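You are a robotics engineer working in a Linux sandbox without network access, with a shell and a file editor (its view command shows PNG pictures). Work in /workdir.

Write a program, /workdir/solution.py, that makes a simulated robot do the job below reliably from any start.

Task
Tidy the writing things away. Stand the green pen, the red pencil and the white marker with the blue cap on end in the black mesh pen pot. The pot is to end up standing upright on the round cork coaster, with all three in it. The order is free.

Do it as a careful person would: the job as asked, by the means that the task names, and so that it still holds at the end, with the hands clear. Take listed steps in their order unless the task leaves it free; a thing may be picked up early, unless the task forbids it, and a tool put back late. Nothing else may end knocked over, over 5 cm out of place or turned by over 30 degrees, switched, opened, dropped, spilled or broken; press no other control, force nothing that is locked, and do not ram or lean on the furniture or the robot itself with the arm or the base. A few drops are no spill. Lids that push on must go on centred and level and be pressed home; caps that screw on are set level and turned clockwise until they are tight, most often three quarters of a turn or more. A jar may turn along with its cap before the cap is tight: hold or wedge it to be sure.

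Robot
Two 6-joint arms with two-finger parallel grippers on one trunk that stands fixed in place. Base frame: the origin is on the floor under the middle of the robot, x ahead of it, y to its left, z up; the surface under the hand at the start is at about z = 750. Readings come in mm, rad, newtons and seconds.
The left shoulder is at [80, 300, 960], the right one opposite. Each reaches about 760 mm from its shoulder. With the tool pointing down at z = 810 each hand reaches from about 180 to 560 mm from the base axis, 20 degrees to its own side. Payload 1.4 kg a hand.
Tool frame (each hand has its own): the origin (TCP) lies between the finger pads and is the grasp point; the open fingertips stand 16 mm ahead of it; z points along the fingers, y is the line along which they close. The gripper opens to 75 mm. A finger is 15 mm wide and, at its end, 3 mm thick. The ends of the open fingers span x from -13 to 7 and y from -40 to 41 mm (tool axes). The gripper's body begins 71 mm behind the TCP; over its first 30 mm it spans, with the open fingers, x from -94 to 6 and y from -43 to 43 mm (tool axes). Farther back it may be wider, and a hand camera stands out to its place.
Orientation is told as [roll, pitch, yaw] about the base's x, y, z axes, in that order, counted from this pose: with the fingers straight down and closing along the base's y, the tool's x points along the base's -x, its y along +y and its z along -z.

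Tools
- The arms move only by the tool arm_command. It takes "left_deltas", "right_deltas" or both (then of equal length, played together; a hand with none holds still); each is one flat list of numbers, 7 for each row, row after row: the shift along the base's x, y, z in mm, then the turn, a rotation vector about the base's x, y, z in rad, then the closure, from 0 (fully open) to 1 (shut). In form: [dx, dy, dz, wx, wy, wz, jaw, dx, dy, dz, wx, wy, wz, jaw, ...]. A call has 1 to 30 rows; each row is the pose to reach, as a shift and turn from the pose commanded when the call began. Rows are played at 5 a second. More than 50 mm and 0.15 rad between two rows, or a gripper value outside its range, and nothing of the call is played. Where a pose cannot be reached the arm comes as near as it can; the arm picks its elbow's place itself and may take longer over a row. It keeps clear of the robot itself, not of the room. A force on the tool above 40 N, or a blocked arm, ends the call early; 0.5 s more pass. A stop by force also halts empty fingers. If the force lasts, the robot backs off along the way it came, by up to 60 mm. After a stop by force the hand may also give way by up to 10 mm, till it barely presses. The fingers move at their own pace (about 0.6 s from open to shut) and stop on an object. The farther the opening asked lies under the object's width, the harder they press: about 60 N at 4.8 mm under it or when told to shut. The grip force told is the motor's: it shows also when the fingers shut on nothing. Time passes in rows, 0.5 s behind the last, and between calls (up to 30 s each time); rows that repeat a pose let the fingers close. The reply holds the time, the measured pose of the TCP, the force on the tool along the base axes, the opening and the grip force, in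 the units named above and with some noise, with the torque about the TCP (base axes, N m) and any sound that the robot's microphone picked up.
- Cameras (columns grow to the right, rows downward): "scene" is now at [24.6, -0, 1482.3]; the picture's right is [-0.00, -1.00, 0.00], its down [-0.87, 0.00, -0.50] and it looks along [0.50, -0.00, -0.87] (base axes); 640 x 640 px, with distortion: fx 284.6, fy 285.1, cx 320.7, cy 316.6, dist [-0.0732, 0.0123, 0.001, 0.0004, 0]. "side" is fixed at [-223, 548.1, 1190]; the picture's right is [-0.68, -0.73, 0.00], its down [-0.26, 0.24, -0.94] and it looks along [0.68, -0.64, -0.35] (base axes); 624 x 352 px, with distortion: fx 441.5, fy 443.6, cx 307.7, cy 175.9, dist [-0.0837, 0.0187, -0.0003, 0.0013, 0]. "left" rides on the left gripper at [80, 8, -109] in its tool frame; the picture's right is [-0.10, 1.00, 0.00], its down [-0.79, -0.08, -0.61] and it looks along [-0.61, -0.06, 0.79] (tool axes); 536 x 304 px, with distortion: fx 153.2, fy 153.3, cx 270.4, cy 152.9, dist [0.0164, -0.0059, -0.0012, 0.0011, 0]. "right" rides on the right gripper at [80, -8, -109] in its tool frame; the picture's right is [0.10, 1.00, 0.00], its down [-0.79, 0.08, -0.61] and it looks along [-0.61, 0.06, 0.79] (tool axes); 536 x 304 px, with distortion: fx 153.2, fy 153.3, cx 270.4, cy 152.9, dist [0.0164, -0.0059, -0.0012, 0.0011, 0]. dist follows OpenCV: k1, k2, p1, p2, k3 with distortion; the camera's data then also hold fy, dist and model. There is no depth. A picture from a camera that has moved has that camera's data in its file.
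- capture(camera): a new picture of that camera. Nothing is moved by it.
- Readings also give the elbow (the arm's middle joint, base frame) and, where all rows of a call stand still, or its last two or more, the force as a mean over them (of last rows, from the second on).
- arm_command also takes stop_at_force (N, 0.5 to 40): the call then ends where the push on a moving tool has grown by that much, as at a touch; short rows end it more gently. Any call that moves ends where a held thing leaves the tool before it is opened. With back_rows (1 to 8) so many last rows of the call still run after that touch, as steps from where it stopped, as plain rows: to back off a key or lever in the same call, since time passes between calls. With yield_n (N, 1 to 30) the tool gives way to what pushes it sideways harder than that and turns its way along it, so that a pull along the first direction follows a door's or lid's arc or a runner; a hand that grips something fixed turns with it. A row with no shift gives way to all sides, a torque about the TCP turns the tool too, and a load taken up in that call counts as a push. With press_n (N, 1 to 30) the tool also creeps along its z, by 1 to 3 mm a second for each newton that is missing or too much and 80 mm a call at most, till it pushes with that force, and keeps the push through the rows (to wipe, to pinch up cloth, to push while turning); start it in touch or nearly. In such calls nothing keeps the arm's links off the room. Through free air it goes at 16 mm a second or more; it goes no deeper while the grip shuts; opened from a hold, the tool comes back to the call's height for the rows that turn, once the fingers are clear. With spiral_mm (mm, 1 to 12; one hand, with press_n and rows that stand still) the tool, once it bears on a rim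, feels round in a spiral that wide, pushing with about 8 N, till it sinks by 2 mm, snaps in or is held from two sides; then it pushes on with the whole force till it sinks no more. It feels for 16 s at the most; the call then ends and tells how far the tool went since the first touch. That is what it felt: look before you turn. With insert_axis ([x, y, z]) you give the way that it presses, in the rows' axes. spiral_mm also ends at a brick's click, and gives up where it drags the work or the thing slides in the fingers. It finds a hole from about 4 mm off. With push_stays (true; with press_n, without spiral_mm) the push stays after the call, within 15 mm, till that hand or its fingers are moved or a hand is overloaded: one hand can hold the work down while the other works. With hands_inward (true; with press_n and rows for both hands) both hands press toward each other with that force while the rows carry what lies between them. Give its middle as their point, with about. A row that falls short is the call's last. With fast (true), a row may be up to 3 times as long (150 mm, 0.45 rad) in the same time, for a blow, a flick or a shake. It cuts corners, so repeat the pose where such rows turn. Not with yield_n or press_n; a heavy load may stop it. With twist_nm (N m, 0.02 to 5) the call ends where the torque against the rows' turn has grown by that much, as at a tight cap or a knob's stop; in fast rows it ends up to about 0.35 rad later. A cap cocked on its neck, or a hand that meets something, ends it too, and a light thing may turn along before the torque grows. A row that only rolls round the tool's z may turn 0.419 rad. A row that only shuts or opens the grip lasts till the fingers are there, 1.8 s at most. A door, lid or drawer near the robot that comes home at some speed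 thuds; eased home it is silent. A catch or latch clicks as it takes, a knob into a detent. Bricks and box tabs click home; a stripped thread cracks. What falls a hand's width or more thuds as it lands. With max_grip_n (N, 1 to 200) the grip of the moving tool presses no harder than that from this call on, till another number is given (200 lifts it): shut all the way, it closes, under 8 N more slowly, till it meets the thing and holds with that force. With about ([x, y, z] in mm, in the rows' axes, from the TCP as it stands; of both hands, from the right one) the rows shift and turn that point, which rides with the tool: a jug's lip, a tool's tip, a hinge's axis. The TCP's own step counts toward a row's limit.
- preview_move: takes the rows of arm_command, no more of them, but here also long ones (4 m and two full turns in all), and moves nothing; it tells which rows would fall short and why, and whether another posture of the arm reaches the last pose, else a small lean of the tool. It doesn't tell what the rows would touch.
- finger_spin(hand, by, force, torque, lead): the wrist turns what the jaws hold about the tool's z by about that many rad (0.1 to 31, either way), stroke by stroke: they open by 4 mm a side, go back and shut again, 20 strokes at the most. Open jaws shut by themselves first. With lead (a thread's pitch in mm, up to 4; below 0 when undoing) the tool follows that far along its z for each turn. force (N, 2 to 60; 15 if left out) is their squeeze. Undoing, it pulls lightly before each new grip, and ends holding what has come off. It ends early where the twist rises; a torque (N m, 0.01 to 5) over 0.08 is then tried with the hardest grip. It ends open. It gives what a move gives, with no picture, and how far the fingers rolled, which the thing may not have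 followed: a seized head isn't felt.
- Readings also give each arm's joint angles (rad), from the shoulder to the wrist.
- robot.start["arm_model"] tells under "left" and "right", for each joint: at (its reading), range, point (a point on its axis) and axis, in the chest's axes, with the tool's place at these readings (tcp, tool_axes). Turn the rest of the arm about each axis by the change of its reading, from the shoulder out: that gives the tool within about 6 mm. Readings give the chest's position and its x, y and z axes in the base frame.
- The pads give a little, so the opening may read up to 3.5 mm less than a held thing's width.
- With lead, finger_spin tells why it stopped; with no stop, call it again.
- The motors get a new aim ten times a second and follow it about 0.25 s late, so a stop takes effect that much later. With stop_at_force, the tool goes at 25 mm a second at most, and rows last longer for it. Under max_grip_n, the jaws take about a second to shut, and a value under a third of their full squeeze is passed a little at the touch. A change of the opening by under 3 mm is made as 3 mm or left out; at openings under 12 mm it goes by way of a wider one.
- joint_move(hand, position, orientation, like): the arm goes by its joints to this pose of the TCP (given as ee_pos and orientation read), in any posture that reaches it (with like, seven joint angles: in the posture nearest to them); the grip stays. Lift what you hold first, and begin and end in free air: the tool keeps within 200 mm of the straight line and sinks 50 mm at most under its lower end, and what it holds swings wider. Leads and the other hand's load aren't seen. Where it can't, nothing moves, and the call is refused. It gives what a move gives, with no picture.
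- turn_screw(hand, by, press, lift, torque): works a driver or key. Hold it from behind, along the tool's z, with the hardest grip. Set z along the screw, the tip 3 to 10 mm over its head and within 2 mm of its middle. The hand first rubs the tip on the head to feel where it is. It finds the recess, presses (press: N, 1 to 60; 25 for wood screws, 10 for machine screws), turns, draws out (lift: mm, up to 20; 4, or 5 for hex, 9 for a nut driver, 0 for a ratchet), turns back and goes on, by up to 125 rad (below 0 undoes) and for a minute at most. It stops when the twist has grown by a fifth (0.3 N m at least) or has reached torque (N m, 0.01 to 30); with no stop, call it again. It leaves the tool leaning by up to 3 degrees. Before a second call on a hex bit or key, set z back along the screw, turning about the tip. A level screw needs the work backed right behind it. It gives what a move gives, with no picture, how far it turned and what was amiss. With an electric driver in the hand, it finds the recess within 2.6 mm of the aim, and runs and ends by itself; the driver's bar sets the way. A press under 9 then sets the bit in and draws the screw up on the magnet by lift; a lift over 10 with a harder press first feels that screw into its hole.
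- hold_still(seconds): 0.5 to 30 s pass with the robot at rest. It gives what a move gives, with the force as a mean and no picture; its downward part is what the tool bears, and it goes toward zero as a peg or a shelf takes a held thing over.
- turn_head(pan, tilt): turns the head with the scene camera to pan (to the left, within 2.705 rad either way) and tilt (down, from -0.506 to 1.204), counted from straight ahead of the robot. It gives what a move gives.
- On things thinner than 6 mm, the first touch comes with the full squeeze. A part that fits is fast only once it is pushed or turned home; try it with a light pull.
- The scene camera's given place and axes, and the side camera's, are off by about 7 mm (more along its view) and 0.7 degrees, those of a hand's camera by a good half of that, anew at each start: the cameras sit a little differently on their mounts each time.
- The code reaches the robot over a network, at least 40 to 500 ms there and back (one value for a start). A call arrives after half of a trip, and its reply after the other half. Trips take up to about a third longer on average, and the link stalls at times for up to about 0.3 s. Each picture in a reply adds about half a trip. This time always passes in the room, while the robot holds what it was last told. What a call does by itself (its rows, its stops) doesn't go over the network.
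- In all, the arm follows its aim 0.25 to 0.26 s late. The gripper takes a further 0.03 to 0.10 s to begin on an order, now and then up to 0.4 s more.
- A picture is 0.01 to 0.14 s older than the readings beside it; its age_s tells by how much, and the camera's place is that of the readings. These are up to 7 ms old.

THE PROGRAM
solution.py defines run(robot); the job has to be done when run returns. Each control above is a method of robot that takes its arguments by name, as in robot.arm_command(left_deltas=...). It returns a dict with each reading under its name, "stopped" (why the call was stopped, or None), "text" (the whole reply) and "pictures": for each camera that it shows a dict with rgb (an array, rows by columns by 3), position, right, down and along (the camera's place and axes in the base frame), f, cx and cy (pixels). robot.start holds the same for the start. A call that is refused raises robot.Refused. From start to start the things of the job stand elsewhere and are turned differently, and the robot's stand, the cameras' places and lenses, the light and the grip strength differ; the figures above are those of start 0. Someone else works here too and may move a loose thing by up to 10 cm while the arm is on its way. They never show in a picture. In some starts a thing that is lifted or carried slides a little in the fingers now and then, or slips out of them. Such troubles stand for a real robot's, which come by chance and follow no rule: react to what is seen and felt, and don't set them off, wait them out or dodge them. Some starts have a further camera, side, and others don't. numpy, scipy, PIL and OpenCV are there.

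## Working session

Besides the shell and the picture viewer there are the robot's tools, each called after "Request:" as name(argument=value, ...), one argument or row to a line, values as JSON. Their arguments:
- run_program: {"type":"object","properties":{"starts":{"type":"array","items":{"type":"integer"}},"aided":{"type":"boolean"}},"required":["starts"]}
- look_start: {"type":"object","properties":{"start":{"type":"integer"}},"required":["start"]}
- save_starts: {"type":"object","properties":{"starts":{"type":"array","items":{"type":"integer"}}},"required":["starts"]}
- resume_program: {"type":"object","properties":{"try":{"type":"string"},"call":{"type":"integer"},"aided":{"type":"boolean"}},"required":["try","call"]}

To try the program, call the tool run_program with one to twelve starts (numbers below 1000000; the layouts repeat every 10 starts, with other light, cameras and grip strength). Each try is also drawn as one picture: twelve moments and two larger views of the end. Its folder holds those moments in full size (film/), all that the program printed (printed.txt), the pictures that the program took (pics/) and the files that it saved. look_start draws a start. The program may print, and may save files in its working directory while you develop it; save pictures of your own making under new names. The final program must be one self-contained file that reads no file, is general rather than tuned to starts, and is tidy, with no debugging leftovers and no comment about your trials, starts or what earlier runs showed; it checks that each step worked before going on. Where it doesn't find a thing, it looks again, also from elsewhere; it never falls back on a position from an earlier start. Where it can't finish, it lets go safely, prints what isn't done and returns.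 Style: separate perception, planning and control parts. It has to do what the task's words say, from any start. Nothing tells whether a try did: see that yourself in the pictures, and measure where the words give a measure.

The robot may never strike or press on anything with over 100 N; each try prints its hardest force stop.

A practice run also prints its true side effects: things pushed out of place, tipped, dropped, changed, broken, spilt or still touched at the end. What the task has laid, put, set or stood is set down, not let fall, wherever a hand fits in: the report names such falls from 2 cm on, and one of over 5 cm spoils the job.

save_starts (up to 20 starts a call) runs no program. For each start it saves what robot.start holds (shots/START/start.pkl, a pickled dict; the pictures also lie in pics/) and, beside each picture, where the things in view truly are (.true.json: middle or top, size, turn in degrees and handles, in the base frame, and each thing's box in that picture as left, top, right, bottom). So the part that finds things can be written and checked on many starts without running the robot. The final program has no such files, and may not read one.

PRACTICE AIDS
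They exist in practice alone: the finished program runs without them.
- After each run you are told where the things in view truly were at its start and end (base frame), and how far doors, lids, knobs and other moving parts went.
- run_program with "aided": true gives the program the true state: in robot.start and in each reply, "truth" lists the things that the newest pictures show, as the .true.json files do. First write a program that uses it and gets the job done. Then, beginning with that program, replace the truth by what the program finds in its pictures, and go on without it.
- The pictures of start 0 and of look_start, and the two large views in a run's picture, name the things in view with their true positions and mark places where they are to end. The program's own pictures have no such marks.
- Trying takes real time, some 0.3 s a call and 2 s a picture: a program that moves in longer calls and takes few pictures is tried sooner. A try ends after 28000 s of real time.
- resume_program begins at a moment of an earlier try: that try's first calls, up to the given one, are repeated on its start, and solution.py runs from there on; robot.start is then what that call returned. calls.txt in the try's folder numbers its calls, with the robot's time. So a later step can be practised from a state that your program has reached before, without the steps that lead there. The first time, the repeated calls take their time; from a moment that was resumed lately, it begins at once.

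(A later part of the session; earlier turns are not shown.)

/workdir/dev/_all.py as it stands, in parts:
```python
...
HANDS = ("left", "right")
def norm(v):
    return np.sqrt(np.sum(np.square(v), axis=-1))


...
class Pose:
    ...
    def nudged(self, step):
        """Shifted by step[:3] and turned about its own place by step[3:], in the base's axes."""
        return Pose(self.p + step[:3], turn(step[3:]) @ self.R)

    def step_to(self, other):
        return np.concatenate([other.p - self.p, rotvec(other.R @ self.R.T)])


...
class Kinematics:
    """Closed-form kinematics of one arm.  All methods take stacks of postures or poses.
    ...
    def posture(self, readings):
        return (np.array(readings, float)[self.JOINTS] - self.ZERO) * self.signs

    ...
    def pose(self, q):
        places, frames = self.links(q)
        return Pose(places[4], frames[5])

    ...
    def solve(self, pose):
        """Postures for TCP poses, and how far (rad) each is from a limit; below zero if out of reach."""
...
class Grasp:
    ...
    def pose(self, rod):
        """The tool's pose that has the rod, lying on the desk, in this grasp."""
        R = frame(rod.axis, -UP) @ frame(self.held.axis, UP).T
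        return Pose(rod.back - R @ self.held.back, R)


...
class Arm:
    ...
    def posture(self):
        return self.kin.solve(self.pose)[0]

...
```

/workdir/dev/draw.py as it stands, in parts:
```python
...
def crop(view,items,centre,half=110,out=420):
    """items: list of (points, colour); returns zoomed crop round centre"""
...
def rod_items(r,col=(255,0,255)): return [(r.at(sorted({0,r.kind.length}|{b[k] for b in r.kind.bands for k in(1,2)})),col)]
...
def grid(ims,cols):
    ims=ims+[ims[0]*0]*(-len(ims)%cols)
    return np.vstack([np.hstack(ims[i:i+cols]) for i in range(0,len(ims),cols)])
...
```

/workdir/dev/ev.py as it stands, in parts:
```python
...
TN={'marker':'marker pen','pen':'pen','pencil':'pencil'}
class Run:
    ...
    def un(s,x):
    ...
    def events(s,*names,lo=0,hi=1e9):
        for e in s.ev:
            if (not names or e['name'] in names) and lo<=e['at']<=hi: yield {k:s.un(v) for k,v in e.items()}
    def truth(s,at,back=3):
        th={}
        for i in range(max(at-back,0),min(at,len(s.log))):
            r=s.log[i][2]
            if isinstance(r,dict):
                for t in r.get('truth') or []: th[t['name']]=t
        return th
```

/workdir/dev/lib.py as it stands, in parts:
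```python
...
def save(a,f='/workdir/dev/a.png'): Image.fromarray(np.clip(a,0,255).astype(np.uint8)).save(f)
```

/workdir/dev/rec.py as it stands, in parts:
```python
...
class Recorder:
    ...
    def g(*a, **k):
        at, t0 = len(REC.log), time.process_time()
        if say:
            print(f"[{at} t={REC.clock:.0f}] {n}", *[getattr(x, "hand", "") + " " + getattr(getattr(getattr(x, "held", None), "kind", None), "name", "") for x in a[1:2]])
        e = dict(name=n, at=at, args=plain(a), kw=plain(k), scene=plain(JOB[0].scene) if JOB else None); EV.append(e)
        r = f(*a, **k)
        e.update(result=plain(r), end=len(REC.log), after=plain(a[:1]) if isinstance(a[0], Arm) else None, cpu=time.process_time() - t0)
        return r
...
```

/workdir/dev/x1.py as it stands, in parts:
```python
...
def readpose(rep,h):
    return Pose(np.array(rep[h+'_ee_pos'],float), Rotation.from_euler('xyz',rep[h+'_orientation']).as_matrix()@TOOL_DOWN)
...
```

View /workdir/dev/a.png

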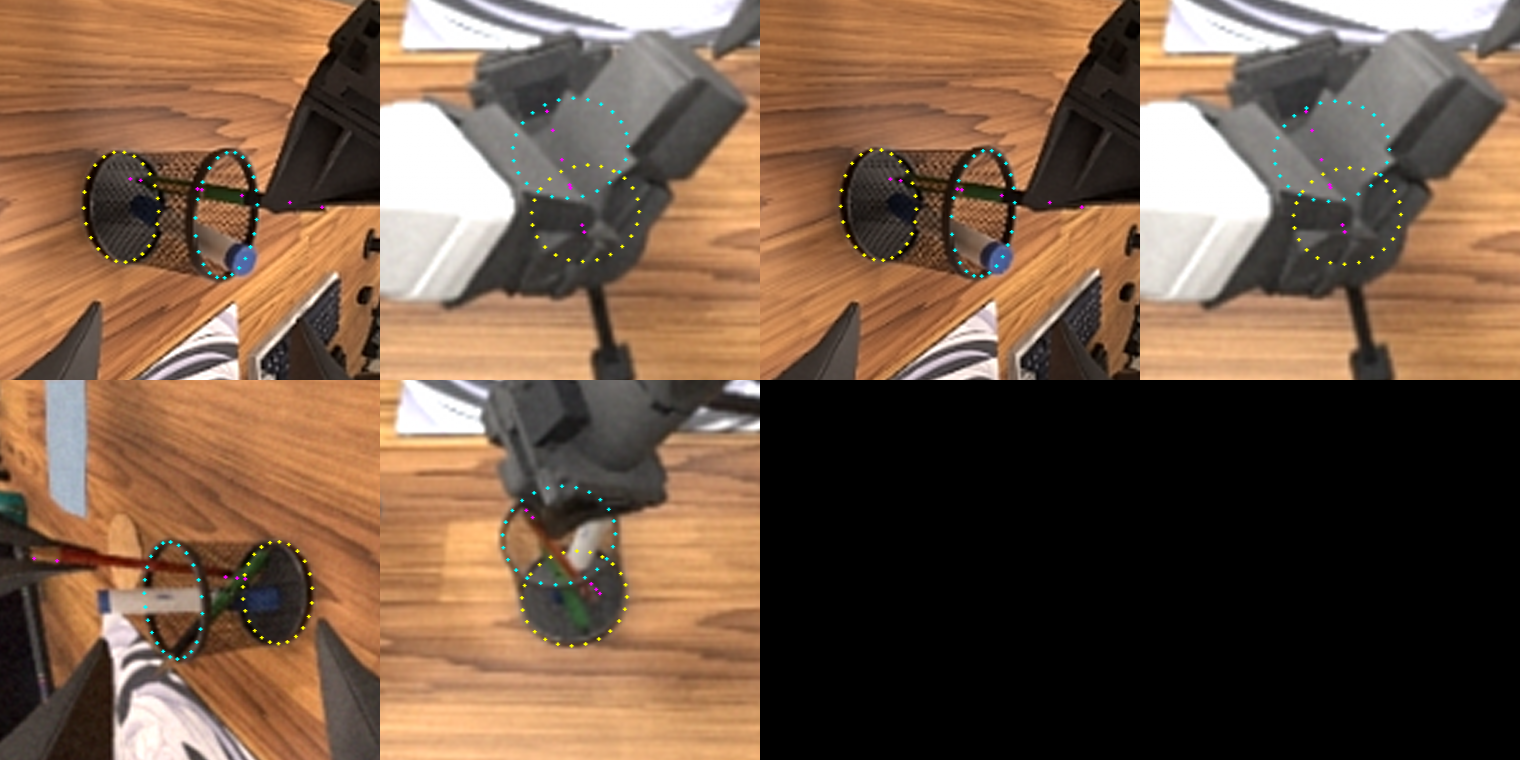

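```bash
cd /workdir/dev; cat > tr.py <<'E'
from ev import *
r=Run(sys.argv[1])
lo=int(sys.argv[2]) if len(sys.argv)>2 else 0; hi=int(sys.argv[3]) if len(sys.argv)>3 else 1e9
last={};evs={}
for e in r.ev: evs.setdefault(e['at'],[]).append(e)
f0=lambda v:'['+' '.join(f'{x:.0f}' for x in v)+']'
f1=lambda v:'['+' '.join(f'{x:.1f}' for x in v)+']'
for i,(n,k,rep) in enumerate(r.log):
    if not lo<=i<=hi:
        for t in (isinstance(rep,dict) and rep.get('truth')) or []: last[t['name']]=np.array(t['centre'])
        continue
    s=''
    for e in evs.get(i,[]):
        nm=e['name']
        if nm in('slide','touch_down','grip','open','follow','pot_rod','carry_pot','lay','shift_rod'):
            if nm=='follow' and 'slide' in s: continue
            s+=nm+' '
            if nm=='slide' and e.get('after'):
                a=r.un(e['after'])[0];g=r.un(e['args'][1]);d=g.step_to(a['pose']);s+='miss'+f1(d[:3])+f1(np.degrees(d[3:]))+' '
        elif nm=='locate':
            res=r.un(e['result']);g=r.un(e['args'][2])
            s+='fix '+('NONE ' if res is None else f'{res.match:.2f} '+f1(g.step_to(res.pose)[:3])+f1(np.degrees(g.step_to(res.pose)[3:]))+' ')
        elif nm.startswith('find_'):
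            res=r.un(e['result']);th=r.truth(i)
            kind=[a for a in r.un(e['args'][1:3]) if isinstance(a,(Kind,Rod))]
            kind=kind and (kind[0].kind if isinstance(kind[0],Rod) else kind[0])
            t=th.get(TN[kind.name] if kind else 'coaster' if 'coaster' in nm else 'pen pot')
            if res is None:
                if not(kind and t and nm!='find_held' and (t['centre'][2]>780)==(nm=='find_lying')): s+=f'{nm[5:]}:{kind.name if kind else ""} NONE '
                continue
            p=res.rod.middle if kind else res[:3]+([0,0,-3] if 'coaster' in nm else [0,0,49])
            s+=f'{nm[5:]}{":"+kind.name if kind else ""}'+(f0(p-t['centre']) if t else '?')+(f'({res.score:.0f}) ' if kind else ' ')
    if isinstance(rep,str): s+='REFUSED '+rep
    elif n=='arm_command':
        h='left' if 'left_deltas' in k else 'right'
        s=f"{h[0]}{len(k[h+'_deltas'])//7} {s}w={rep[h+'_gripper_width']} f={f0(rep[h+'_ft_force'])} {rep['stopped'] or ''}"
        if any(w in rep['text'] for w in('sound','hear','thud','click')): s+=' SOUND '+[l for l in rep['text'].split('\n') if any(w in l for w in('sound','hear','thud','click'))][0][:90]
    for t in (isinstance(rep,dict) and rep.get('truth')) or []:
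        if t['name'] in('pencil','pen','marker pen','pen pot','coaster'):
            c=np.array(t['centre'])
            if t['name'] not in last or norm(c-last[t['name']])>1.5: s+=f" <{t['name']} {f0(c)} y{t.get('yaw'):.0f} t{t.get('tilt')}>";last[t['name']]=c
    if s: print(i,s)
E
python3 tr.py 5 0 110
```

```text
0  <pencil [314 -138 754] y-45 t0> <pen pot [401 81 799] y-15 t0> <pen [304 140 755] y-99 t0> <marker pen [494 133 759] y-82 t0> <coaster [465 -193 753] y-156 t0>
4 fix 0.81 [0.5 -6.4 1.6][1.5 0.6 2.5] 
5 l8 fix 0.85 [7.4 -9.8 4.8][1.0 -0.4 1.6] follow w=75.0 f=[5 0 3] 
6 r8 follow w=75.0 f=[3 -0 2] 
9 fix 0.83 [1.5 0.0 3.3][0.0 0.9 0.2] 
10 r13 fix 0.86 [-0.4 -0.5 -1.0][0.4 0.1 -0.1] coaster[-2 8 0] pot[-2 6 0] lying:marker[-2 8 0](123) lying:pen[-1 5 0](99) lying:pencil[0 7 0](173) pot_rod follow w=75.0 f=[-4 -1 -0] 
11 l24 follow w=42.0 f=[-4 0 1] 
13 fix 0.80 [-0.1 4.3 1.4][-0.3 0.5 0.1] 
14 l6 lying:marker[-3 7 0](101) slide miss[-0.1 0.8 0.2][-0.0 0.2 0.4] w=42.0 f=[-2 1 1] 
16 l4 fix 0.83 [0.1 0.6 0.5][0.0 -0.0 0.0] lying:marker[-3 7 0](58) slide miss[2.4 -0.7 -0.1][0.1 -0.4 -0.0] w=42.0 f=[-3 -0 2] 
17 l2 follow w=42.0 f=[-1 0 -0] 
18 l7 touch_down w=42.1 f=[-4 1 5] 
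19 l7 grip w=16.1 f=[-3 1 5]  <marker pen [500 132 759] y-83 t5>
20 l6 slide miss[-2.2 0.4 -15.5][0.1 0.8 0.3] w=16.1 f=[4 0 -2]  <marker pen [486 132 782] y-83 t4>
21 l20 follow w=16.0 f=[2 1 -2]  <marker pen [419 73 938] y-136 t45>
22 l20 w=16.0 f=[1 1 -1]  <marker pen [421 64 934] y129 t76>
24 fix 0.82 [1.5 2.3 -2.7][-1.0 -0.1 -1.1] 
25 l3 pot[-2 7 0] held:marker[-4 4 -2](66) slide miss[-1.0 0.2 -0.2][-0.1 -0.1 -0.2] w=16.0 f=[2 -2 -2]  <marker pen [426 60 939] y129 t79>
26 l14 slide miss[-1.0 1.7 -0.2][0.1 -0.3 -0.1] w=16.0 f=[0 -0 2]  <marker pen [410 81 831] y128 t79>
28 fix 0.84 [-0.0 0.5 -0.2][-0.1 -0.0 -0.2] 
29 l7 pot[-2 7 0] held:marker[-5 5 -7](49) touch_down w=16.0 f=[-0 -1 4]  <pen pot [404 79 799] y-15 t0> <marker pen [410 81 822] y127 t80>
30 l4 open w=32.0 f=[0 0 -0]  <marker pen [409 65 819] y102 t72>
31 l8 slide miss[-3.3 4.4 -13.5][0.9 1.3 -0.2] w=32.0 f=[5 -4 -1] 
32 l15 follow w=32.0 f=[-4 -2 -4] 
33 l4 open w=75.0 f=[-1 -0 -0] 
34 r13 follow w=75.0 f=[4 -0 1] 
37 fix 0.84 [0.5 -0.6 0.9][0.1 0.1 0.0] 
38 r14 fix 0.86 [-0.2 -0.5 -0.6][0.2 -0.1 0.0] coaster[0 8 0] pot[-1 6 0] potted:marker[-3 8 -1](136) lying:pen[-0 5 0](101) lying:pencil[0 6 0](182) pot_rod follow w=75.0 f=[-5 -1 1] 
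39 l15 follow w=34.1 f=[-5 3 -0] 
40 l14 w=34.1 f=[-3 4 2] 
42 fix 0.77 [0.4 -0.2 0.9][0.5 -0.6 -0.2] 
43 l6 lying:pen[-0 6 0](58) slide miss[1.3 0.9 -0.8][0.3 -0.4 0.3] w=34.1 f=[-1 -0 2] 
45 l3 fix 0.77 [0.0 1.3 -0.1][-0.1 -0.3 -0.0] lying:pen[-0 6 0](55) slide miss[-1.1 -0.0 0.0][0.1 0.0 -0.2] w=34.1 f=[-1 3 4] 
46 l7 touch_down w=34.1 f=[-1 2 5] 
47 l7 grip w=8.3 f=[-1 0 5] 
48 l6 slide miss[-0.5 0.5 -9.8][0.4 0.6 0.2] w=8.3 f=[-1 -0 -2]  <pen [303 141 785] y-99 t0>
49 l18 follow w=8.3 f=[-2 2 -2]  <pen [322 108 881] y-64 t50>
50 l18 w=8.3 f=[1 -4 1]  <pen [402 86 945] y40 t85>
52 fix 0.83 [0.1 -0.0 -0.3][-0.0 0.0 -0.1] 
53 l2 pot[-2 8 0] potted:marker NONE held:pen[-1 7 -1](30) slide miss[-0.9 1.5 -0.0][0.3 0.1 0.1] w=8.3 f=[1 -2 -2]  <pen [398 93 942] y27 t84>
54 l2 follow w=8.3 f=[1 -1 -2]  <pen [397 93 944] y28 t83>
55 l14 slide miss[0.1 -1.3 0.6][-0.3 0.3 -0.2] w=8.3 f=[-0 0 2]  <pen [390 85 837] y32 t83>
57 fix 0.85 [0.2 0.0 -0.0][-0.0 0.1 -0.1] 
58 r14 pot[-2 8 0] potted:marker NONE held:pen NONE lay follow w=75.0 f=[4 0 2] 
59 l19 follow w=8.3 f=[2 -2 2]  <pen [368 188 888] y44 t47>
60 l18 w=8.3 f=[1 0 1]  <pen [376 244 791] y92 t1>
62 l5 fix 0.86 [2.2 -3.1 0.6][0.0 -0.2 -0.3] slide miss[-1.8 1.2 -1.3][-0.1 -0.1 0.2] w=8.3 f=[-0 0 2]  <pen [376 245 756] y92 t1>
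63 l7 touch_down w=8.3 f=[-3 -1 5] 
64 l4 open w=24.3 f=[-2 0 5]  <pen [377 244 755] y92 t0>
65 l8 slide miss[-3.9 -0.5 -8.4][-0.2 0.9 -0.3] w=24.3 f=[0 0 -2] 
66 l24 follow w=24.3 f=[2 2 -1] 
67 l4 open w=75.0 f=[2 1 -1] 
70 fix 0.83 [0.1 0.1 0.6][0.0 0.1 0.3] 
71 r13 fix 0.86 [-0.1 -0.1 0.1][0.1 -0.0 -0.1] coaster[-1 9 0] pot[-2 7 0] potted:marker[-4 8 -1](144) lying:pen[-6 7 0](99) lying:pencil[-0 6 0](192) pot_rod follow w=75.0 f=[-4 -1 1] 
72 l23 follow w=35.0 f=[-1 -0 1] 
74 fix 0.86 [0.9 0.0 0.9][-0.2 0.3 0.2] 
75 l6 lying:pen[-5 7 0](84) slide miss[-0.1 -1.4 0.7][0.2 -0.2 -0.1] w=35.0 f=[-1 1 2] 
77 l3 fix 0.85 [0.3 -0.8 0.5][-0.1 0.0 0.1] lying:pen[-5 6 0](47) slide miss[-1.6 0.1 0.0][0.0 -0.1 0.2] w=35.0 f=[-2 -1 5] 
78 l7 touch_down w=35.1 f=[-2 0 6] 
79 l7 grip w=8.2 f=[-4 -1 6] 
80 l6 slide w=0.0 f=[0 0 -0] stopped in row 6 (left hand): the held thing left the tool; the commanded pose is now the measured one <pen [374 246 755] y93 t0>
81 l4 open w=24.1 f=[1 1 -1] 
82 l24 follow w=24.1 f=[0 0 -3] 
83 l4 open w=75.0 f=[-1 -1 -2] 
84 r13 follow w=75.0 f=[-2 -1 -2] 
87 fix 0.84 [-0.1 0.9 -0.0][-0.0 -0.0 -0.0] 
88 r14 fix 0.85 [-0.4 -0.1 0.4][0.0 0.0 -0.1] coaster[-1 9 0] pot[-2 7 0] potted:marker[-4 8 -1](144) lying:pen[-6 8 0](101) lying:pencil[-0 6 0](195) pot_rod follow w=75.0 f=[0 -1 0] 
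89 l24 follow w=35.0 f=[-4 -3 1] 
91 fix 0.86 [0.4 -1.3 -0.4][0.0 -0.1 -0.2] 
92 l6 lying:pen[-5 7 0](86) slide miss[-1.1 0.3 0.3][-0.1 0.3 -0.0] w=35.0 f=[-2 0 2] 
94 l3 fix 0.87 [0.6 0.1 0.5][-0.1 0.1 -0.1] lying:pen[-5 6 0](54) slide miss[0.4 0.2 0.4][0.0 -0.1 0.3] w=35.0 f=[-3 1 5] 
95 l7 touch_down w=35.0 f=[-3 0 6] 
96 l7 grip w=8.2 f=[-4 1 5] 
97 l6 slide miss[-0.0 -0.7 -5.9][0.0 0.1 0.1] w=8.2 f=[-0 1 -3]  <pen [374 245 788] y93 t2>
98 l17 follow w=8.2 f=[0 1 -2]  <pen [381 195 830] y47 t41>
99 l17 w=8.2 f=[1 -1 1]  <pen [400 90 939] y29 t85>
101 fix 0.84 [0.6 0.3 -0.3][-0.0 0.1 -0.1] 
102 l2 pot[-2 8 0] potted:marker NONE held:pen[-2 6 -1](27) slide miss[-0.8 -0.5 -2.3][0.2 -0.1 -0.3] w=8.2 f=[0 -1 -2]  <pen [397 90 941] y29 t84>
103 l13 slide miss[1.1 0.0 2.2][-0.4 0.0 0.0] w=8.2 f=[0 0 2]  <pen [391 87 837] y32 t84>
105 fix 0.86 [0.7 0.3 -0.1][-0.0 0.1 -0.0] 
106 r14 pot[-3 8 0] potted:marker NONE held:pen NONE lay follow w=75.0 f=[5 -2 2] 
107 l20 follow w=8.2 f=[-5 -2 -4]  <pen [436 159 956] y80 t29>
108 l20 w=8.2 f=[-1 -1 2]  <pen [403 242 793] y92 t2>
110 l6 fix 0.87 [0.7 -1.7 -0.3][0.0 -0.1 -0.1] slide miss[0.2 0.0 0.0][-0.1 -0.1 0.2] w=8.2 f=[0 0 1]  <pen [403 242 757] y92 t2>
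```

```bash
cd /workdir/dev; python3 tr.py 5 140 300
```

```text
140 l18 w=24.3 f=[2 0 1] 
141 l4 open w=74.5 f=[2 0 0] 
142 r15 follow w=75.0 f=[-1 2 -2] 
145 fix 0.84 [0.5 0.4 0.4][0.0 0.1 -0.3] 
146 l12 fix 0.86 [0.1 0.1 0.8][-0.0 0.0 0.0] coaster[-2 9 0] pot[-2 6 0] potted:marker[-3 8 -1](99) potted:pen[-2 6 1](171) lying:pencil[-0 7 0](196) pot_rod follow w=74.5 f=[-2 -0 1] 
147 r17 follow w=32.2 f=[-1 -2 2] 
148 r17 w=32.2 f=[0 1 2] 
150 fix 0.88 [6.5 2.3 2.5][-0.9 0.3 0.0] 
151 r7 lying:pencil[-2 8 0](107) slide miss[-0.4 1.1 1.6][-0.2 0.3 0.8] w=32.2 f=[1 0 2] 
153 r4 fix 0.87 [2.0 -0.1 0.9][-0.1 -0.0 0.0] lying:pencil[7 -0 0](94) open w=32.2 f=[-0 -0 2] 
154 r8 slide miss[-0.6 -2.6 -0.9][-0.2 0.2 -0.4] w=32.2 f=[-1 -3 -1] 
155 l12 follow w=74.5 f=[3 -0 1] 
156 l4 open w=74.5 f=[2 0 1] 
157 r17 follow w=32.2 f=[2 0 -2] 
158 r17 w=32.2 f=[1 0 -0] 
159 r4 open w=75.0 f=[2 -0 -1] 
162 fix 0.83 [0.3 -0.5 0.1][-0.0 0.0 -0.1] 
163 l12 fix 0.86 [-0.3 -0.7 0.0][0.0 0.0 -0.0] coaster[-2 7 0] pot[-3 5 0] potted:marker[-4 7 -1](98) potted:pen[-2 5 1](171) lying:pencil[-1 5 0](188) pot_rod follow w=74.5 f=[-3 0 1] 
164 r14 follow w=32.2 f=[-1 -1 1] 
166 fix 0.87 [0.9 1.6 1.7][-0.8 -0.3 0.2] 
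167 r7 lying:pencil[-2 6 0](198) slide miss[0.2 2.1 1.4][-0.0 -0.5 0.1] w=32.2 f=[-0 0 2] 
169 r3 fix 0.87 [-0.6 1.6 1.1][-0.3 -0.2 0.2] lying:pencil[-2 6 0](94) slide miss[-2.1 1.0 -1.4][-0.1 0.4 -0.1] w=32.2 f=[-1 -0 2] 
170 r7 touch_down w=32.2 f=[-1 -0 5] 
171 r7 grip w=5.7 f=[0 -1 5] 
172 r6 slide miss[-0.3 -0.3 -9.8][-0.4 0.2 0.1] w=5.7 f=[0 -1 -1]  <pencil [316 -139 771] y-44 t21>
173 r21 follow w=5.5 f=[-4 -2 -2]  <pencil [355 -37 869] y1 t71>
174 r21 w=5.5 f=[-4 -2 -2]  <pencil [365 120 954] y-92 t94>
176 fix 0.80 [1.6 5.0 -0.9][0.2 0.2 -0.0] 
177 r6 pot[-3 5 0] potted:marker[-4 7 -2](80) potted:pen[-2 5 1](104) held:pencil[0 3 -3](90) follow w=5.5 f=[-9 -7 -5]  <pencil [363 97 962] y125 t79>
179 fix 0.80 [0.6 1.8 -0.1][-0.0 0.1 -0.0] 
180 r3 pot[-3 5 0] potted:marker[-4 7 -2](81) potted:pen[-4 5 1](78) held:pencil[-0 2 -4](86) slide miss[1.0 0.3 1.7][0.1 -0.2 0.4] w=5.5 f=[8 7 5]  <pencil [360 98 959] y134 t78>
181 r14 slide miss[0.3 -0.7 2.5][0.4 -1.2 0.3] w=5.5 f=[-2 1 2]  <pencil [376 78 852] y138 t77>
183 fix 0.80 [0.4 2.0 -0.2][-0.2 0.1 -0.1] 
184 l12 pot[-3 5 0] potted:marker[-3 6 -2](64) potted:pen[-4 6 1](73) held:pencil NONE lay follow w=74.5 f=[3 0 2] 
185 l4 open w=74.5 f=[3 0 1] 
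186 r21 follow w=5.5 f=[-6 -3 -4]  <pencil [340 27 930] y37 t82>
187 r20 w=5.5 f=[5 1 -1]  <pencil [334 -55 866] y-52 t47>
188 r20 w=5.5 f=[-1 1 3]  <pencil [356 -108 797] y-93 t25>
190 r5 fix 0.82 [-1.3 4.5 0.3][-0.5 0.5 0.5] slide miss[0.4 -1.1 -0.8][-0.2 -0.1 -0.1] w=5.5 f=[0 0 3]  <pencil [359 -108 768] y-93 t23>
191 r7 touch_down w=5.5 f=[0 0 2]  <pencil [359 -107 755] y-94 t21>
192 r4 open w=22.4 f=[-0 1 1] 
193 r8 slide miss[-5.8 -2.1 -6.9][-0.0 1.2 -0.4] w=22.4 f=[-0 1 -2] 
194 r24 follow w=22.4 f=[0 1 -3] 
195 r4 open w=75.0 f=[-1 0 -2] 
198 fix 0.84 [0.1 1.1 -1.7][-0.1 -0.2 -0.2] 
199 l17 fix 0.86 [-0.1 0.2 0.7][0.0 0.0 -0.0] coaster[-2 8 0] pot[-4 5 0] potted:marker[-5 7 -1](97) potted:pen[-3 4 1](166) lying:pencil[-3 6 0](230) pot_rod follow w=74.5 f=[-1 -0 3] 
200 r24 follow w=32.0 f=[1 -1 0] 
202 fix 0.82 [1.1 0.2 0.7][-0.1 0.1 -0.2] 
203 r7 lying:pencil[-2 6 0](238) slide miss[0.6 1.0 0.7][0.3 -0.1 -0.1] w=32.0 f=[-2 -1 3] 
205 r3 fix 0.82 [-0.3 1.0 0.8][-0.1 -0.0 0.0] lying:pencil[-3 7 0](118) slide miss[0.3 1.2 -0.1][0.2 -0.1 -0.1] w=32.0 f=[1 -0 2] 
206 r7 touch_down w=31.9 f=[0 -3 5] 
207 r7 grip w=5.7 f=[-2 -1 4]  <pencil [362 -106 754] y-93 t22>
208 r6 slide miss[-3.0 -1.8 -8.5][-0.3 1.3 -0.1] w=5.7 f=[-0 0 -3]  <pencil [358 -107 784] y-93 t21>
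209 r21 follow w=5.7 f=[2 0 -2]  <pencil [398 -19 911] y-45 t67>
210 r21 w=5.7 f=[-0 -2 1]  <pencil [432 113 959] y95 t83>
212 fix 0.82 [0.0 0.9 0.6][0.2 0.9 -0.1] 
213 r3 pot[-4 4 0] potted:marker[-4 6 -2](81) potted:pen[-3 4 1](96) held:pencil[-1 5 10](65) slide miss[1.5 0.0 1.7][-0.0 -0.4 -0.1] w=5.7 f=[-3 -3 1]  <pencil [427 109 950] y84 t81>
214 r2 follow w=5.7 f=[-1 -1 -1]  <pencil [426 106 947] y83 t80>
215 r14 slide miss[0.7 -0.5 1.9][0.1 0.0 -0.1] w=5.7 f=[1 2 2]  <pencil [420 88 840] y81 t80>
217 fix 0.83 [-0.4 0.7 -0.1][0.1 -0.0 -0.1]  <pencil [419 87 839] y81 t80>
218 r7 pot[-5 4 0] potted:marker[-4 6 -2](54) potted:pen[-4 4 1](73) held:pencil[-1 3 -4](16) touch_down w=5.7 f=[-0 1 3]  <pencil [421 89 839] y81 t80>
219 r4 open w=21.7 f=[-1 0 0]  <pencil [423 88 830] y65 t65>
220 r8 slide miss[-3.1 -5.6 -15.2][-1.2 0.8 -0.1] w=21.7 f=[3 4 -0] 
221 l17 follow w=74.5 f=[3 -0 1] 
222 l4 open w=74.5 f=[2 1 1] 
223 r19 follow w=21.7 f=[-0 -1 -1] 
224 r4 open w=74.8 f=[-1 -0 -2] 
227 fix 0.85 [0.1 0.1 -0.2][-0.0 -0.0 -0.1] 
228 l11 fix 0.86 [0.3 -0.1 1.2][-0.0 0.1 -0.1] coaster[-3 7 0] pot[-4 4 0] potted:marker[-5 6 -1](97) potted:pen[-3 4 1](171) potted:pencil[-5 4 -1](103) carry_pot follow w=74.5 f=[-6 1 -1] 
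229 r19 follow w=21.8 f=[3 5 -1] 
231 fix 0.89 [-1.1 -2.8 -1.7][-0.3 0.5 0.7] 
232 fix 0.87 [-0.3 1.8 0.5][0.0 0.7 -0.1] 
233 r6 pot[-4 5 0] potted:marker[-4 4 -0](41) potted:pen[-3 5 1](89) potted:pencil[-3 6 -1](94) slide miss[0.8 -1.4 1.6][-0.2 -0.1 -0.4] w=21.8 f=[-2 -5 -1] 
235 fix 0.90 [0.0 -0.5 -0.1][0.2 0.0 0.1] 
236 fix 0.87 [0.4 -1.4 -0.4][0.4 0.1 0.1] 
237 r2 pot[-4 5 0] potted:marker NONE potted:pen[-3 5 1](84) potted:pencil[-4 5 -1](71) slide miss[-1.3 1.3 -3.3][-0.1 0.1 0.1] w=21.8 f=[-2 -2 0] 
238 r2 follow w=21.8 f=[-4 -2 -0] 
239 r2 follow w=21.8 f=[3 2 -0] 
240 r6 slide miss[1.0 -0.2 1.6][0.2 -0.0 0.1] w=21.8 f=[-2 -3 2] 
241 r7 grip w=5.3 f=[-1 -2 1]  <pencil [421 101 832] y92 t57> <pen pot [404 85 801] y-3 t4> <pen [398 98 815] y61 t97> <marker pen [409 82 819] y100 t70>
242 r4 slide miss[-3.6 -6.2 -13.9][-1.7 1.3 0.0] w=5.3 f=[-0 1 -4]  <pencil [416 94 833] y89 t56> <pen pot [398 78 804] y-2 t4> <pen [392 91 818] y60 t98> <marker pen [404 75 821] y103 t70>
244 fix 0.89 [-0.4 0.0 -1.2][-0.1 0.0 0.0] 
245 fix 0.87 [1.2 -2.4 -0.3][0.5 0.2 0.1] 
246 r21 carried_pot[-4 2 2] coaster: NONE slide miss[-0.1 2.1 5.2][0.6 0.7 -0.1] w=5.3 f=[3 1 -2]  <pencil [452 -71 853] y89 t58> <pen pot [434 -86 823] y-3 t2> <pen [428 -73 837] y58 t99> <marker pen [440 -90 840] y102 t68>
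248 fix 0.84 [-2.2 -0.1 -2.0][0.4 0.0 0.1] 
249 fix 0.85 [-0.0 1.2 1.2][-0.2 0.1 -0.1] 
250 r14 carried_pot[-2 4 -1] coaster[-7 5 0] slide miss[-2.8 1.4 1.9][0.8 0.3 0.2] w=5.3 f=[3 2 -2]  <pencil [471 -175 851] y90 t58> <pen pot [454 -190 821] y-2 t2> <pen [448 -177 835] y59 t98> <marker pen [460 -194 838] y102 t68>
252 fix 0.85 [0.5 3.8 1.9][0.0 0.3 0.2] 
253 fix 0.85 [-1.1 1.0 -0.3][-0.1 -0.1 -0.1] 
254 r3 carried_pot[-2 7 -0] coaster[-3 9 0] slide miss[-0.3 -1.6 0.5][0.0 -0.3 0.1] w=5.3 f=[-5 -1 -1]  <pencil [477 -174 851] y91 t58> <pen pot [461 -189 820] y-3 t3> <pen [454 -177 835] y60 t98> <marker pen [466 -193 838] y100 t69>
255 r2 follow w=5.3 f=[-5 1 -1]  <pencil [480 -178 849] y91 t57> <pen pot [463 -193 819] y-3 t3> <pen [457 -180 833] y60 t97> <marker pen [468 -197 837] y100 t70>
257 fix 0.85 [0.0 2.3 0.6][-0.1 0.2 0.1] 
258 fix 0.85 [-1.4 0.3 -0.7][-0.0 -0.2 -0.1] 
259 r3 carried_pot[-1 7 0] coaster[-3 8 0] slide miss[1.8 1.0 1.8][-0.1 -0.1 -0.2] w=5.3 f=[-4 -0 0]  <pencil [480 -178 842] y91 t57> <pen pot [463 -193 812] y-3 t3> <pen [457 -181 826] y60 t97> <marker pen [469 -197 829] y100 t70>
260 r7 touch_down w=5.3 f=[-0 0 3]  <pencil [484 -178 838] y92 t57> <pen pot [468 -193 807] y-3 t4> <pen [461 -180 821] y61 t97> <marker pen [473 -196 825] y98 t70>
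261 r4 open w=16.2 f=[-1 0 -0]  <pencil [485 -178 834] y88 t59> <pen pot [468 -193 805] y-2 t0> <marker pen [473 -197 822] y104 t66>
262 r10 slide miss[1.3 -1.6 -9.6][-0.3 0.1 0.1] w=16.2 f=[2 1 -3]  <pencil [481 -178 834] y90 t59> <pen pot [464 -194 805] y1 t0> <pen [457 -182 820] y60 t101> <marker pen [471 -197 822] y108 t65>
263 l11 follow w=74.5 f=[3 0 2] 
264 l4 open w=74.5 f=[2 0 1] 
265 r14 follow w=16.2 f=[-0 1 -2] 
266 r4 open w=74.8 f=[0 0 0] 
269 fix 0.87 [-0.3 1.0 -0.3][-0.3 -0.1 -0.3] 
```

```bash
cd /workdir/dev; python3 - <<'E'
from ev import *
r=Run(5)
for i in (18,29,80,241,260):
    t=r.log[i][2]['text']; print(i,r.log[i][1].keys(),'\n'.join(l[:300] for l in t.split('\n') if not l.startswith(('right_','left_','chest','head','truth')))[:900]);print()
print([k for k in r.log[18][2]])
E
```

```text
18 dict_keys(['left_deltas', 'press_n', 'insert_axis']) clock: 29.2
left joints allow a turn about the tool's z of: [3.84, -0.349]

29 dict_keys(['left_deltas', 'press_n', 'insert_axis']) clock: 52.3
left joints allow a turn about the tool's z of: [1.92, -2.269]

80 dict_keys(['left_deltas']) clock: 165.4
left joints allow a turn about the tool's z of: [3.665, -0.524]
stopped in row 6 (left hand): the held thing left the tool; the commanded pose is now the measured one

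241 dict_keys(['right_deltas', 'max_grip_n']) clock: 531.4
right joints allow a turn about the tool's z of: [2.094, -2.094]

260 dict_keys(['right_deltas', 'press_n', 'insert_axis']) clock: 553.9
right joints allow a turn about the tool's z of: [2.793, -1.396]

['stopped', 'text', 'clock', 'left_ee_pos', 'left_orientation', 'left_ft_force', 'left_mean force', 'left_torque', 'left_gripper_width', 'left_finger_force', 'left_joint angles', 'left_elbow', 'right_ee_pos', 'right_orientation', 'right_ft_force', 'right_mean force', 'right_torque', 'right_gripper_width', 'right_finger_force', 'right_joint angles', 'right_elbow', "left joints allow a turn about the tool's z of", 'chest position', 'chest axes', 'head pan, tilt', 'truth', 'pictures']
```

```bash
cd /workdir/dev; cat > fr.py <<'E'
from ev import *
# commanded pose integrated from the deltas; resynced by assumption after presses
for n in sys.argv[1:]:
  r=Run(n);st=r.log[0][2]
  for h in HANDS:
    kin=Kinematics(st['arm_model'][h],st['chest position']);cmd=readpose(st,h);q0=kin.posture(st[h+'_joint angles']);c0=q0
    for i,(nm,k,rep) in enumerate(r.log):
        if nm!='arm_command' or h+'_deltas' not in k or isinstance(rep,str): continue
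        rows=np.reshape(k[h+'_deltas'],(-1,7));cmd=cmd.nudged(rows[-1,:6]);q=kin.posture(rep[h+'_joint angles'])
        if rep['stopped']: cmd=kin.pose(q)
        c=kin.solve(cmd)[0]
        if i<66: print(h[0],i,'P' if 'press_n' in k else ' ',np.rint(1000*(c-q)).astype(int),np.rint(1000*(q-q0)).astype(int),np.rint(kin.pose(q).step_to(cmd)[:3]),rep[h+'_ft_force'])
        q0=q
E
python3 fr.py 5
```

```text
l 5   [ 7 -7  5  9 -4 10] [ 288 -636  350  150 -428  288] [-3.  0.  0.] [5.2, 0.5, 2.8]
l 11   [-1 15 -9 -6 -7 -3] [ -285   821  -232  -543   -35 -1979] [ 2. -1. -3.] [-3.9, 0.0, 1.0]
l 14   [ -4  17 -11  -6   4   2] [-15 118 -45 -80   5 -17] [ 2. -1. -5.] [-1.9, 1.0, 0.8]
l 16   [-1 13 -5 -8 -2  3] [  3  53   3 -44  -5  14] [ 1. -1. -4.] [-2.8, -0.1, 2.1]
l 17   [-2 -3 -7 -2  2 -2] [-7 -2 -8 -9  7 -5] [ 4. -1.  3.] [-0.7, 0.2, -0.5]
l 18 P [-2 -8 -7 22  2 -2] [  0   5   0 -24   0   0] [-0. -0.  4.] [-3.8, 0.6, 4.7]
l 19   [ -4 -14  -7  24  12   0] [  2   6   0  -2 -10  -2] [ 0. -0.  6.] [-3.3, 1.2, 4.6]
l 20   [  4 -49 -10  57   3  11] [  7 -91  50  56   1   3] [-0.  2. 20.] [4.4, 0.5, -2.3]
l 21   [ -4 -17 -58  54   7   4] [-274 -456  -96  162  140  871] [ 1. -1. 21.] [2.5, 1.3, -1.7]
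l 22   [ -3 -24 -48  54   4   8] [-269 -265  358 -515  174  992] [ 0. -0. 21.] [1.3, 0.6, -0.7]
l 25   [  5 -24 -47  52  -4   0] [ 10 -16  26 -59 -15 -11] [ 1.  1. 21.] [1.7, -2.0, -1.5]
l 26   [  3 -39 -26  65  -6   4] [  28  107  376 -482  -19   19] [ 0.  0. 14.] [0.1, -0.5, 2.3]
l 29 P [  1 -67 -62 148  -2   4] [  2  28  36 -83  -4   0] [ 1. -0. 23.] [-0.5, -0.7, 4.1]
l 30   [  3 -67 -62 148  -2   4] [-2  0  0  0  0  0] [ 1.  1. 23.] [0.1, 0.4, -0.3]
l 31   [ -4 -75 -88 166   2   1] [  44 -262  103  192  -37   30] [ 0. -1. 32.] [4.8, -3.6, -1.2]
l 32   [  -9   10 -129  114   -1  -13] [ 773  -46 -546 1422 -211  120] [ 3. -2. 31.] [-4.3, -2.0, -3.8]
l 33   [ -11   10 -129  116   -1  -10] [ 2  0  0 -2  0 -3] [ 2. -2. 31.] [-1.1, -0.5, -0.2]
l 39   [ -12   -7 -108  119   11   -6] [-724  475 -176  -38  396  286] [ 4. -4. 29.] [-5.4, 2.9, -0.1]
l 40   [  5 -46 -58  98   8  -2] [-547  407 -138 -105  316  140] [ 5. -3. 30.] [-2.6, 3.9, 1.6]
l 43   [  3 -51 -30  93  -7   4] [   9   85   29 -120  -10    1] [ 0. -0. 26.] [-0.8, -0.2, 1.9]
l 45   [  0 -48 -28  89  -8   5] [ -5  20   6 -23  -9   7] [-1. -1. 24.] [-1.3, 2.9, 4.1]
l 46 P [ -2 -48 -28  89  -8   3] [2 0 0 0 0 2] [-1. -1. 24.] [-1.1, 2.4, 5.4]
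l 47   [  0 -49 -28  87 -12   1] [-2  1  0  2  4  2] [-1. -2. 24.] [-1.0, 0.5, 4.7]
l 48   [  2 -82 -56 123  -4  -2] [  2 -66 -21  98  -4   0] [ 3. -5. 42.] [-0.7, -0.4, -2.4]
l 49   [   4  -18 -143  137   12   -2] [  29 -466  120 -182  267 -843] [ 8. -6. 42.] [-1.8, 1.6, -2.3]
l 50   [   4   -9 -138  135    9    1] [  79 -223  117 -293  363 -805] [ 4. -1. 39.] [1.2, -3.9, 0.8]
l 53   [   6  -12 -147  150   -7    5] [ 12  -9  11  16 -16  11] [ 3. -1. 40.] [0.8, -2.3, -1.7]
l 54   [   6   -7 -156  144   -9    4] [  3  -7  -6   7 -14   5] [ 4. -3. 42.] [0.8, -1.1, -2.4]
l 55   [ -2 -60 -79 140  10  -4] [ -38  169  266 -400   11  -52] [ 2. -1. 34.] [-0.2, 0.0, 2.0]
l 59   [  -5   -3 -129  155   -2  -13] [ 536  -59 -363  794 -560 -128] [-2. -2. 32.] [2.0, -1.7, 2.4]
l 60   [ -7 -79 -38 117 -14 -15] [ 665  366  226 -285 -751 -172] [ 3. -4. 33.] [1.2, 0.5, 1.1]
l 62   [-10 -93 -24 119 -12 -11] [   9  105   25 -132  -10    8] [ 2. -4. 34.] [-0.4, 0.1, 1.7]
l 63 P [ -15 -104  -22  126    6  -11] [  5  11  -2  -7 -18   0] [ 1. -4. 35.] [-2.8, -1.0, 5.2]
l 64   [ -13 -104  -20  142   11   -6] [ -2   0  -2 -16  -5  -5] [-3. -4. 35.] [-1.8, 0.3, 5.4]
l 65   [  -9 -112  -67  163    5  -12] [   2 -135  -24  178    2    7] [ 5. -1. 47.] [0.4, 0.1, -1.8]
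r 6   [  1 -15  16   1   7   0] [-303 -622  334  178  380 -253] [-4.  3. -1.] [3.0, -0.5, 1.6]
r 10   [-2 11 -1 -7 13 -2] [ 548  786 -375 -533  552  796] [ 1.  0. -2.] [-4.2, -1.0, -0.1]
r 34   [-1 -8  6  6 -8 -6] [-548 -786  373  540 -548 -798] [-3. -1. -0.] [3.7, -0.3, 0.7]
r 38   [ 4  1  1 -4  5  8] [ 576  768 -332 -588  564  822] [-1.  2.  0.] [-4.9, -1.2, 0.8]
r 58   [ 4 -6  4  2 -9 -3] [-576 -778  339  588 -573 -808] [-2. -0. -0.] [4.3, 0.0, 2.0]
```

```bash
cd /workdir/dev; cat > ly.py <<'E'
from ev import *
r=Run(sys.argv[1]); ims=[]
for at in map(int,sys.argv[2:]):
  for e in r.events('find_lying',lo=at,hi=at):
    views,kind=e['args'][:2];near=e['args'][3] if len(e['args'])>3 else None;res=e['result'];t=r.truth(at).get(TN[kind.name])
    print(at,kind.name,'near',near and (near.middle,near.axis),'true',t and (t['centre'],t['yaw']),'found',res and (res.rod.middle,res.rod.axis,round(res.score),res.seen,res.in_view))
    c=np.array(t['centre']) if t else (res.rod if res else near).middle
    ims+=[crop(v,(rod_items(near) if near else [])+(rod_items(res.rod,(0,255,0)) if res else []),c,110,460) for v in views]
save(grid(ims,3))
E
python3 ly.py 5 151 153
```

```text
151 pencil near (array([ 313.58, -131.32,  754.  ]), array([ 0.72, -0.7 ,  0.  ])) true ([314.0, -138.0, 754.0], -45.0) found (array([ 312.17, -130.01,  754.  ]), array([ 0.72, -0.7 ,  0.  ]), 107, array([132.45,   0.  ]), array([132.95,   0.  ]))
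153 pencil near (array([ 312.17, -130.01,  754.  ]), array([ 0.72, -0.7 ,  0.  ])) true ([314.0, -138.0, 754.0], -45.0) found (array([ 320.69, -138.25,  754.  ]), array([-0.71,  0.7 ,  0.  ]), 94, array([125.76]), array([126.89]))
```

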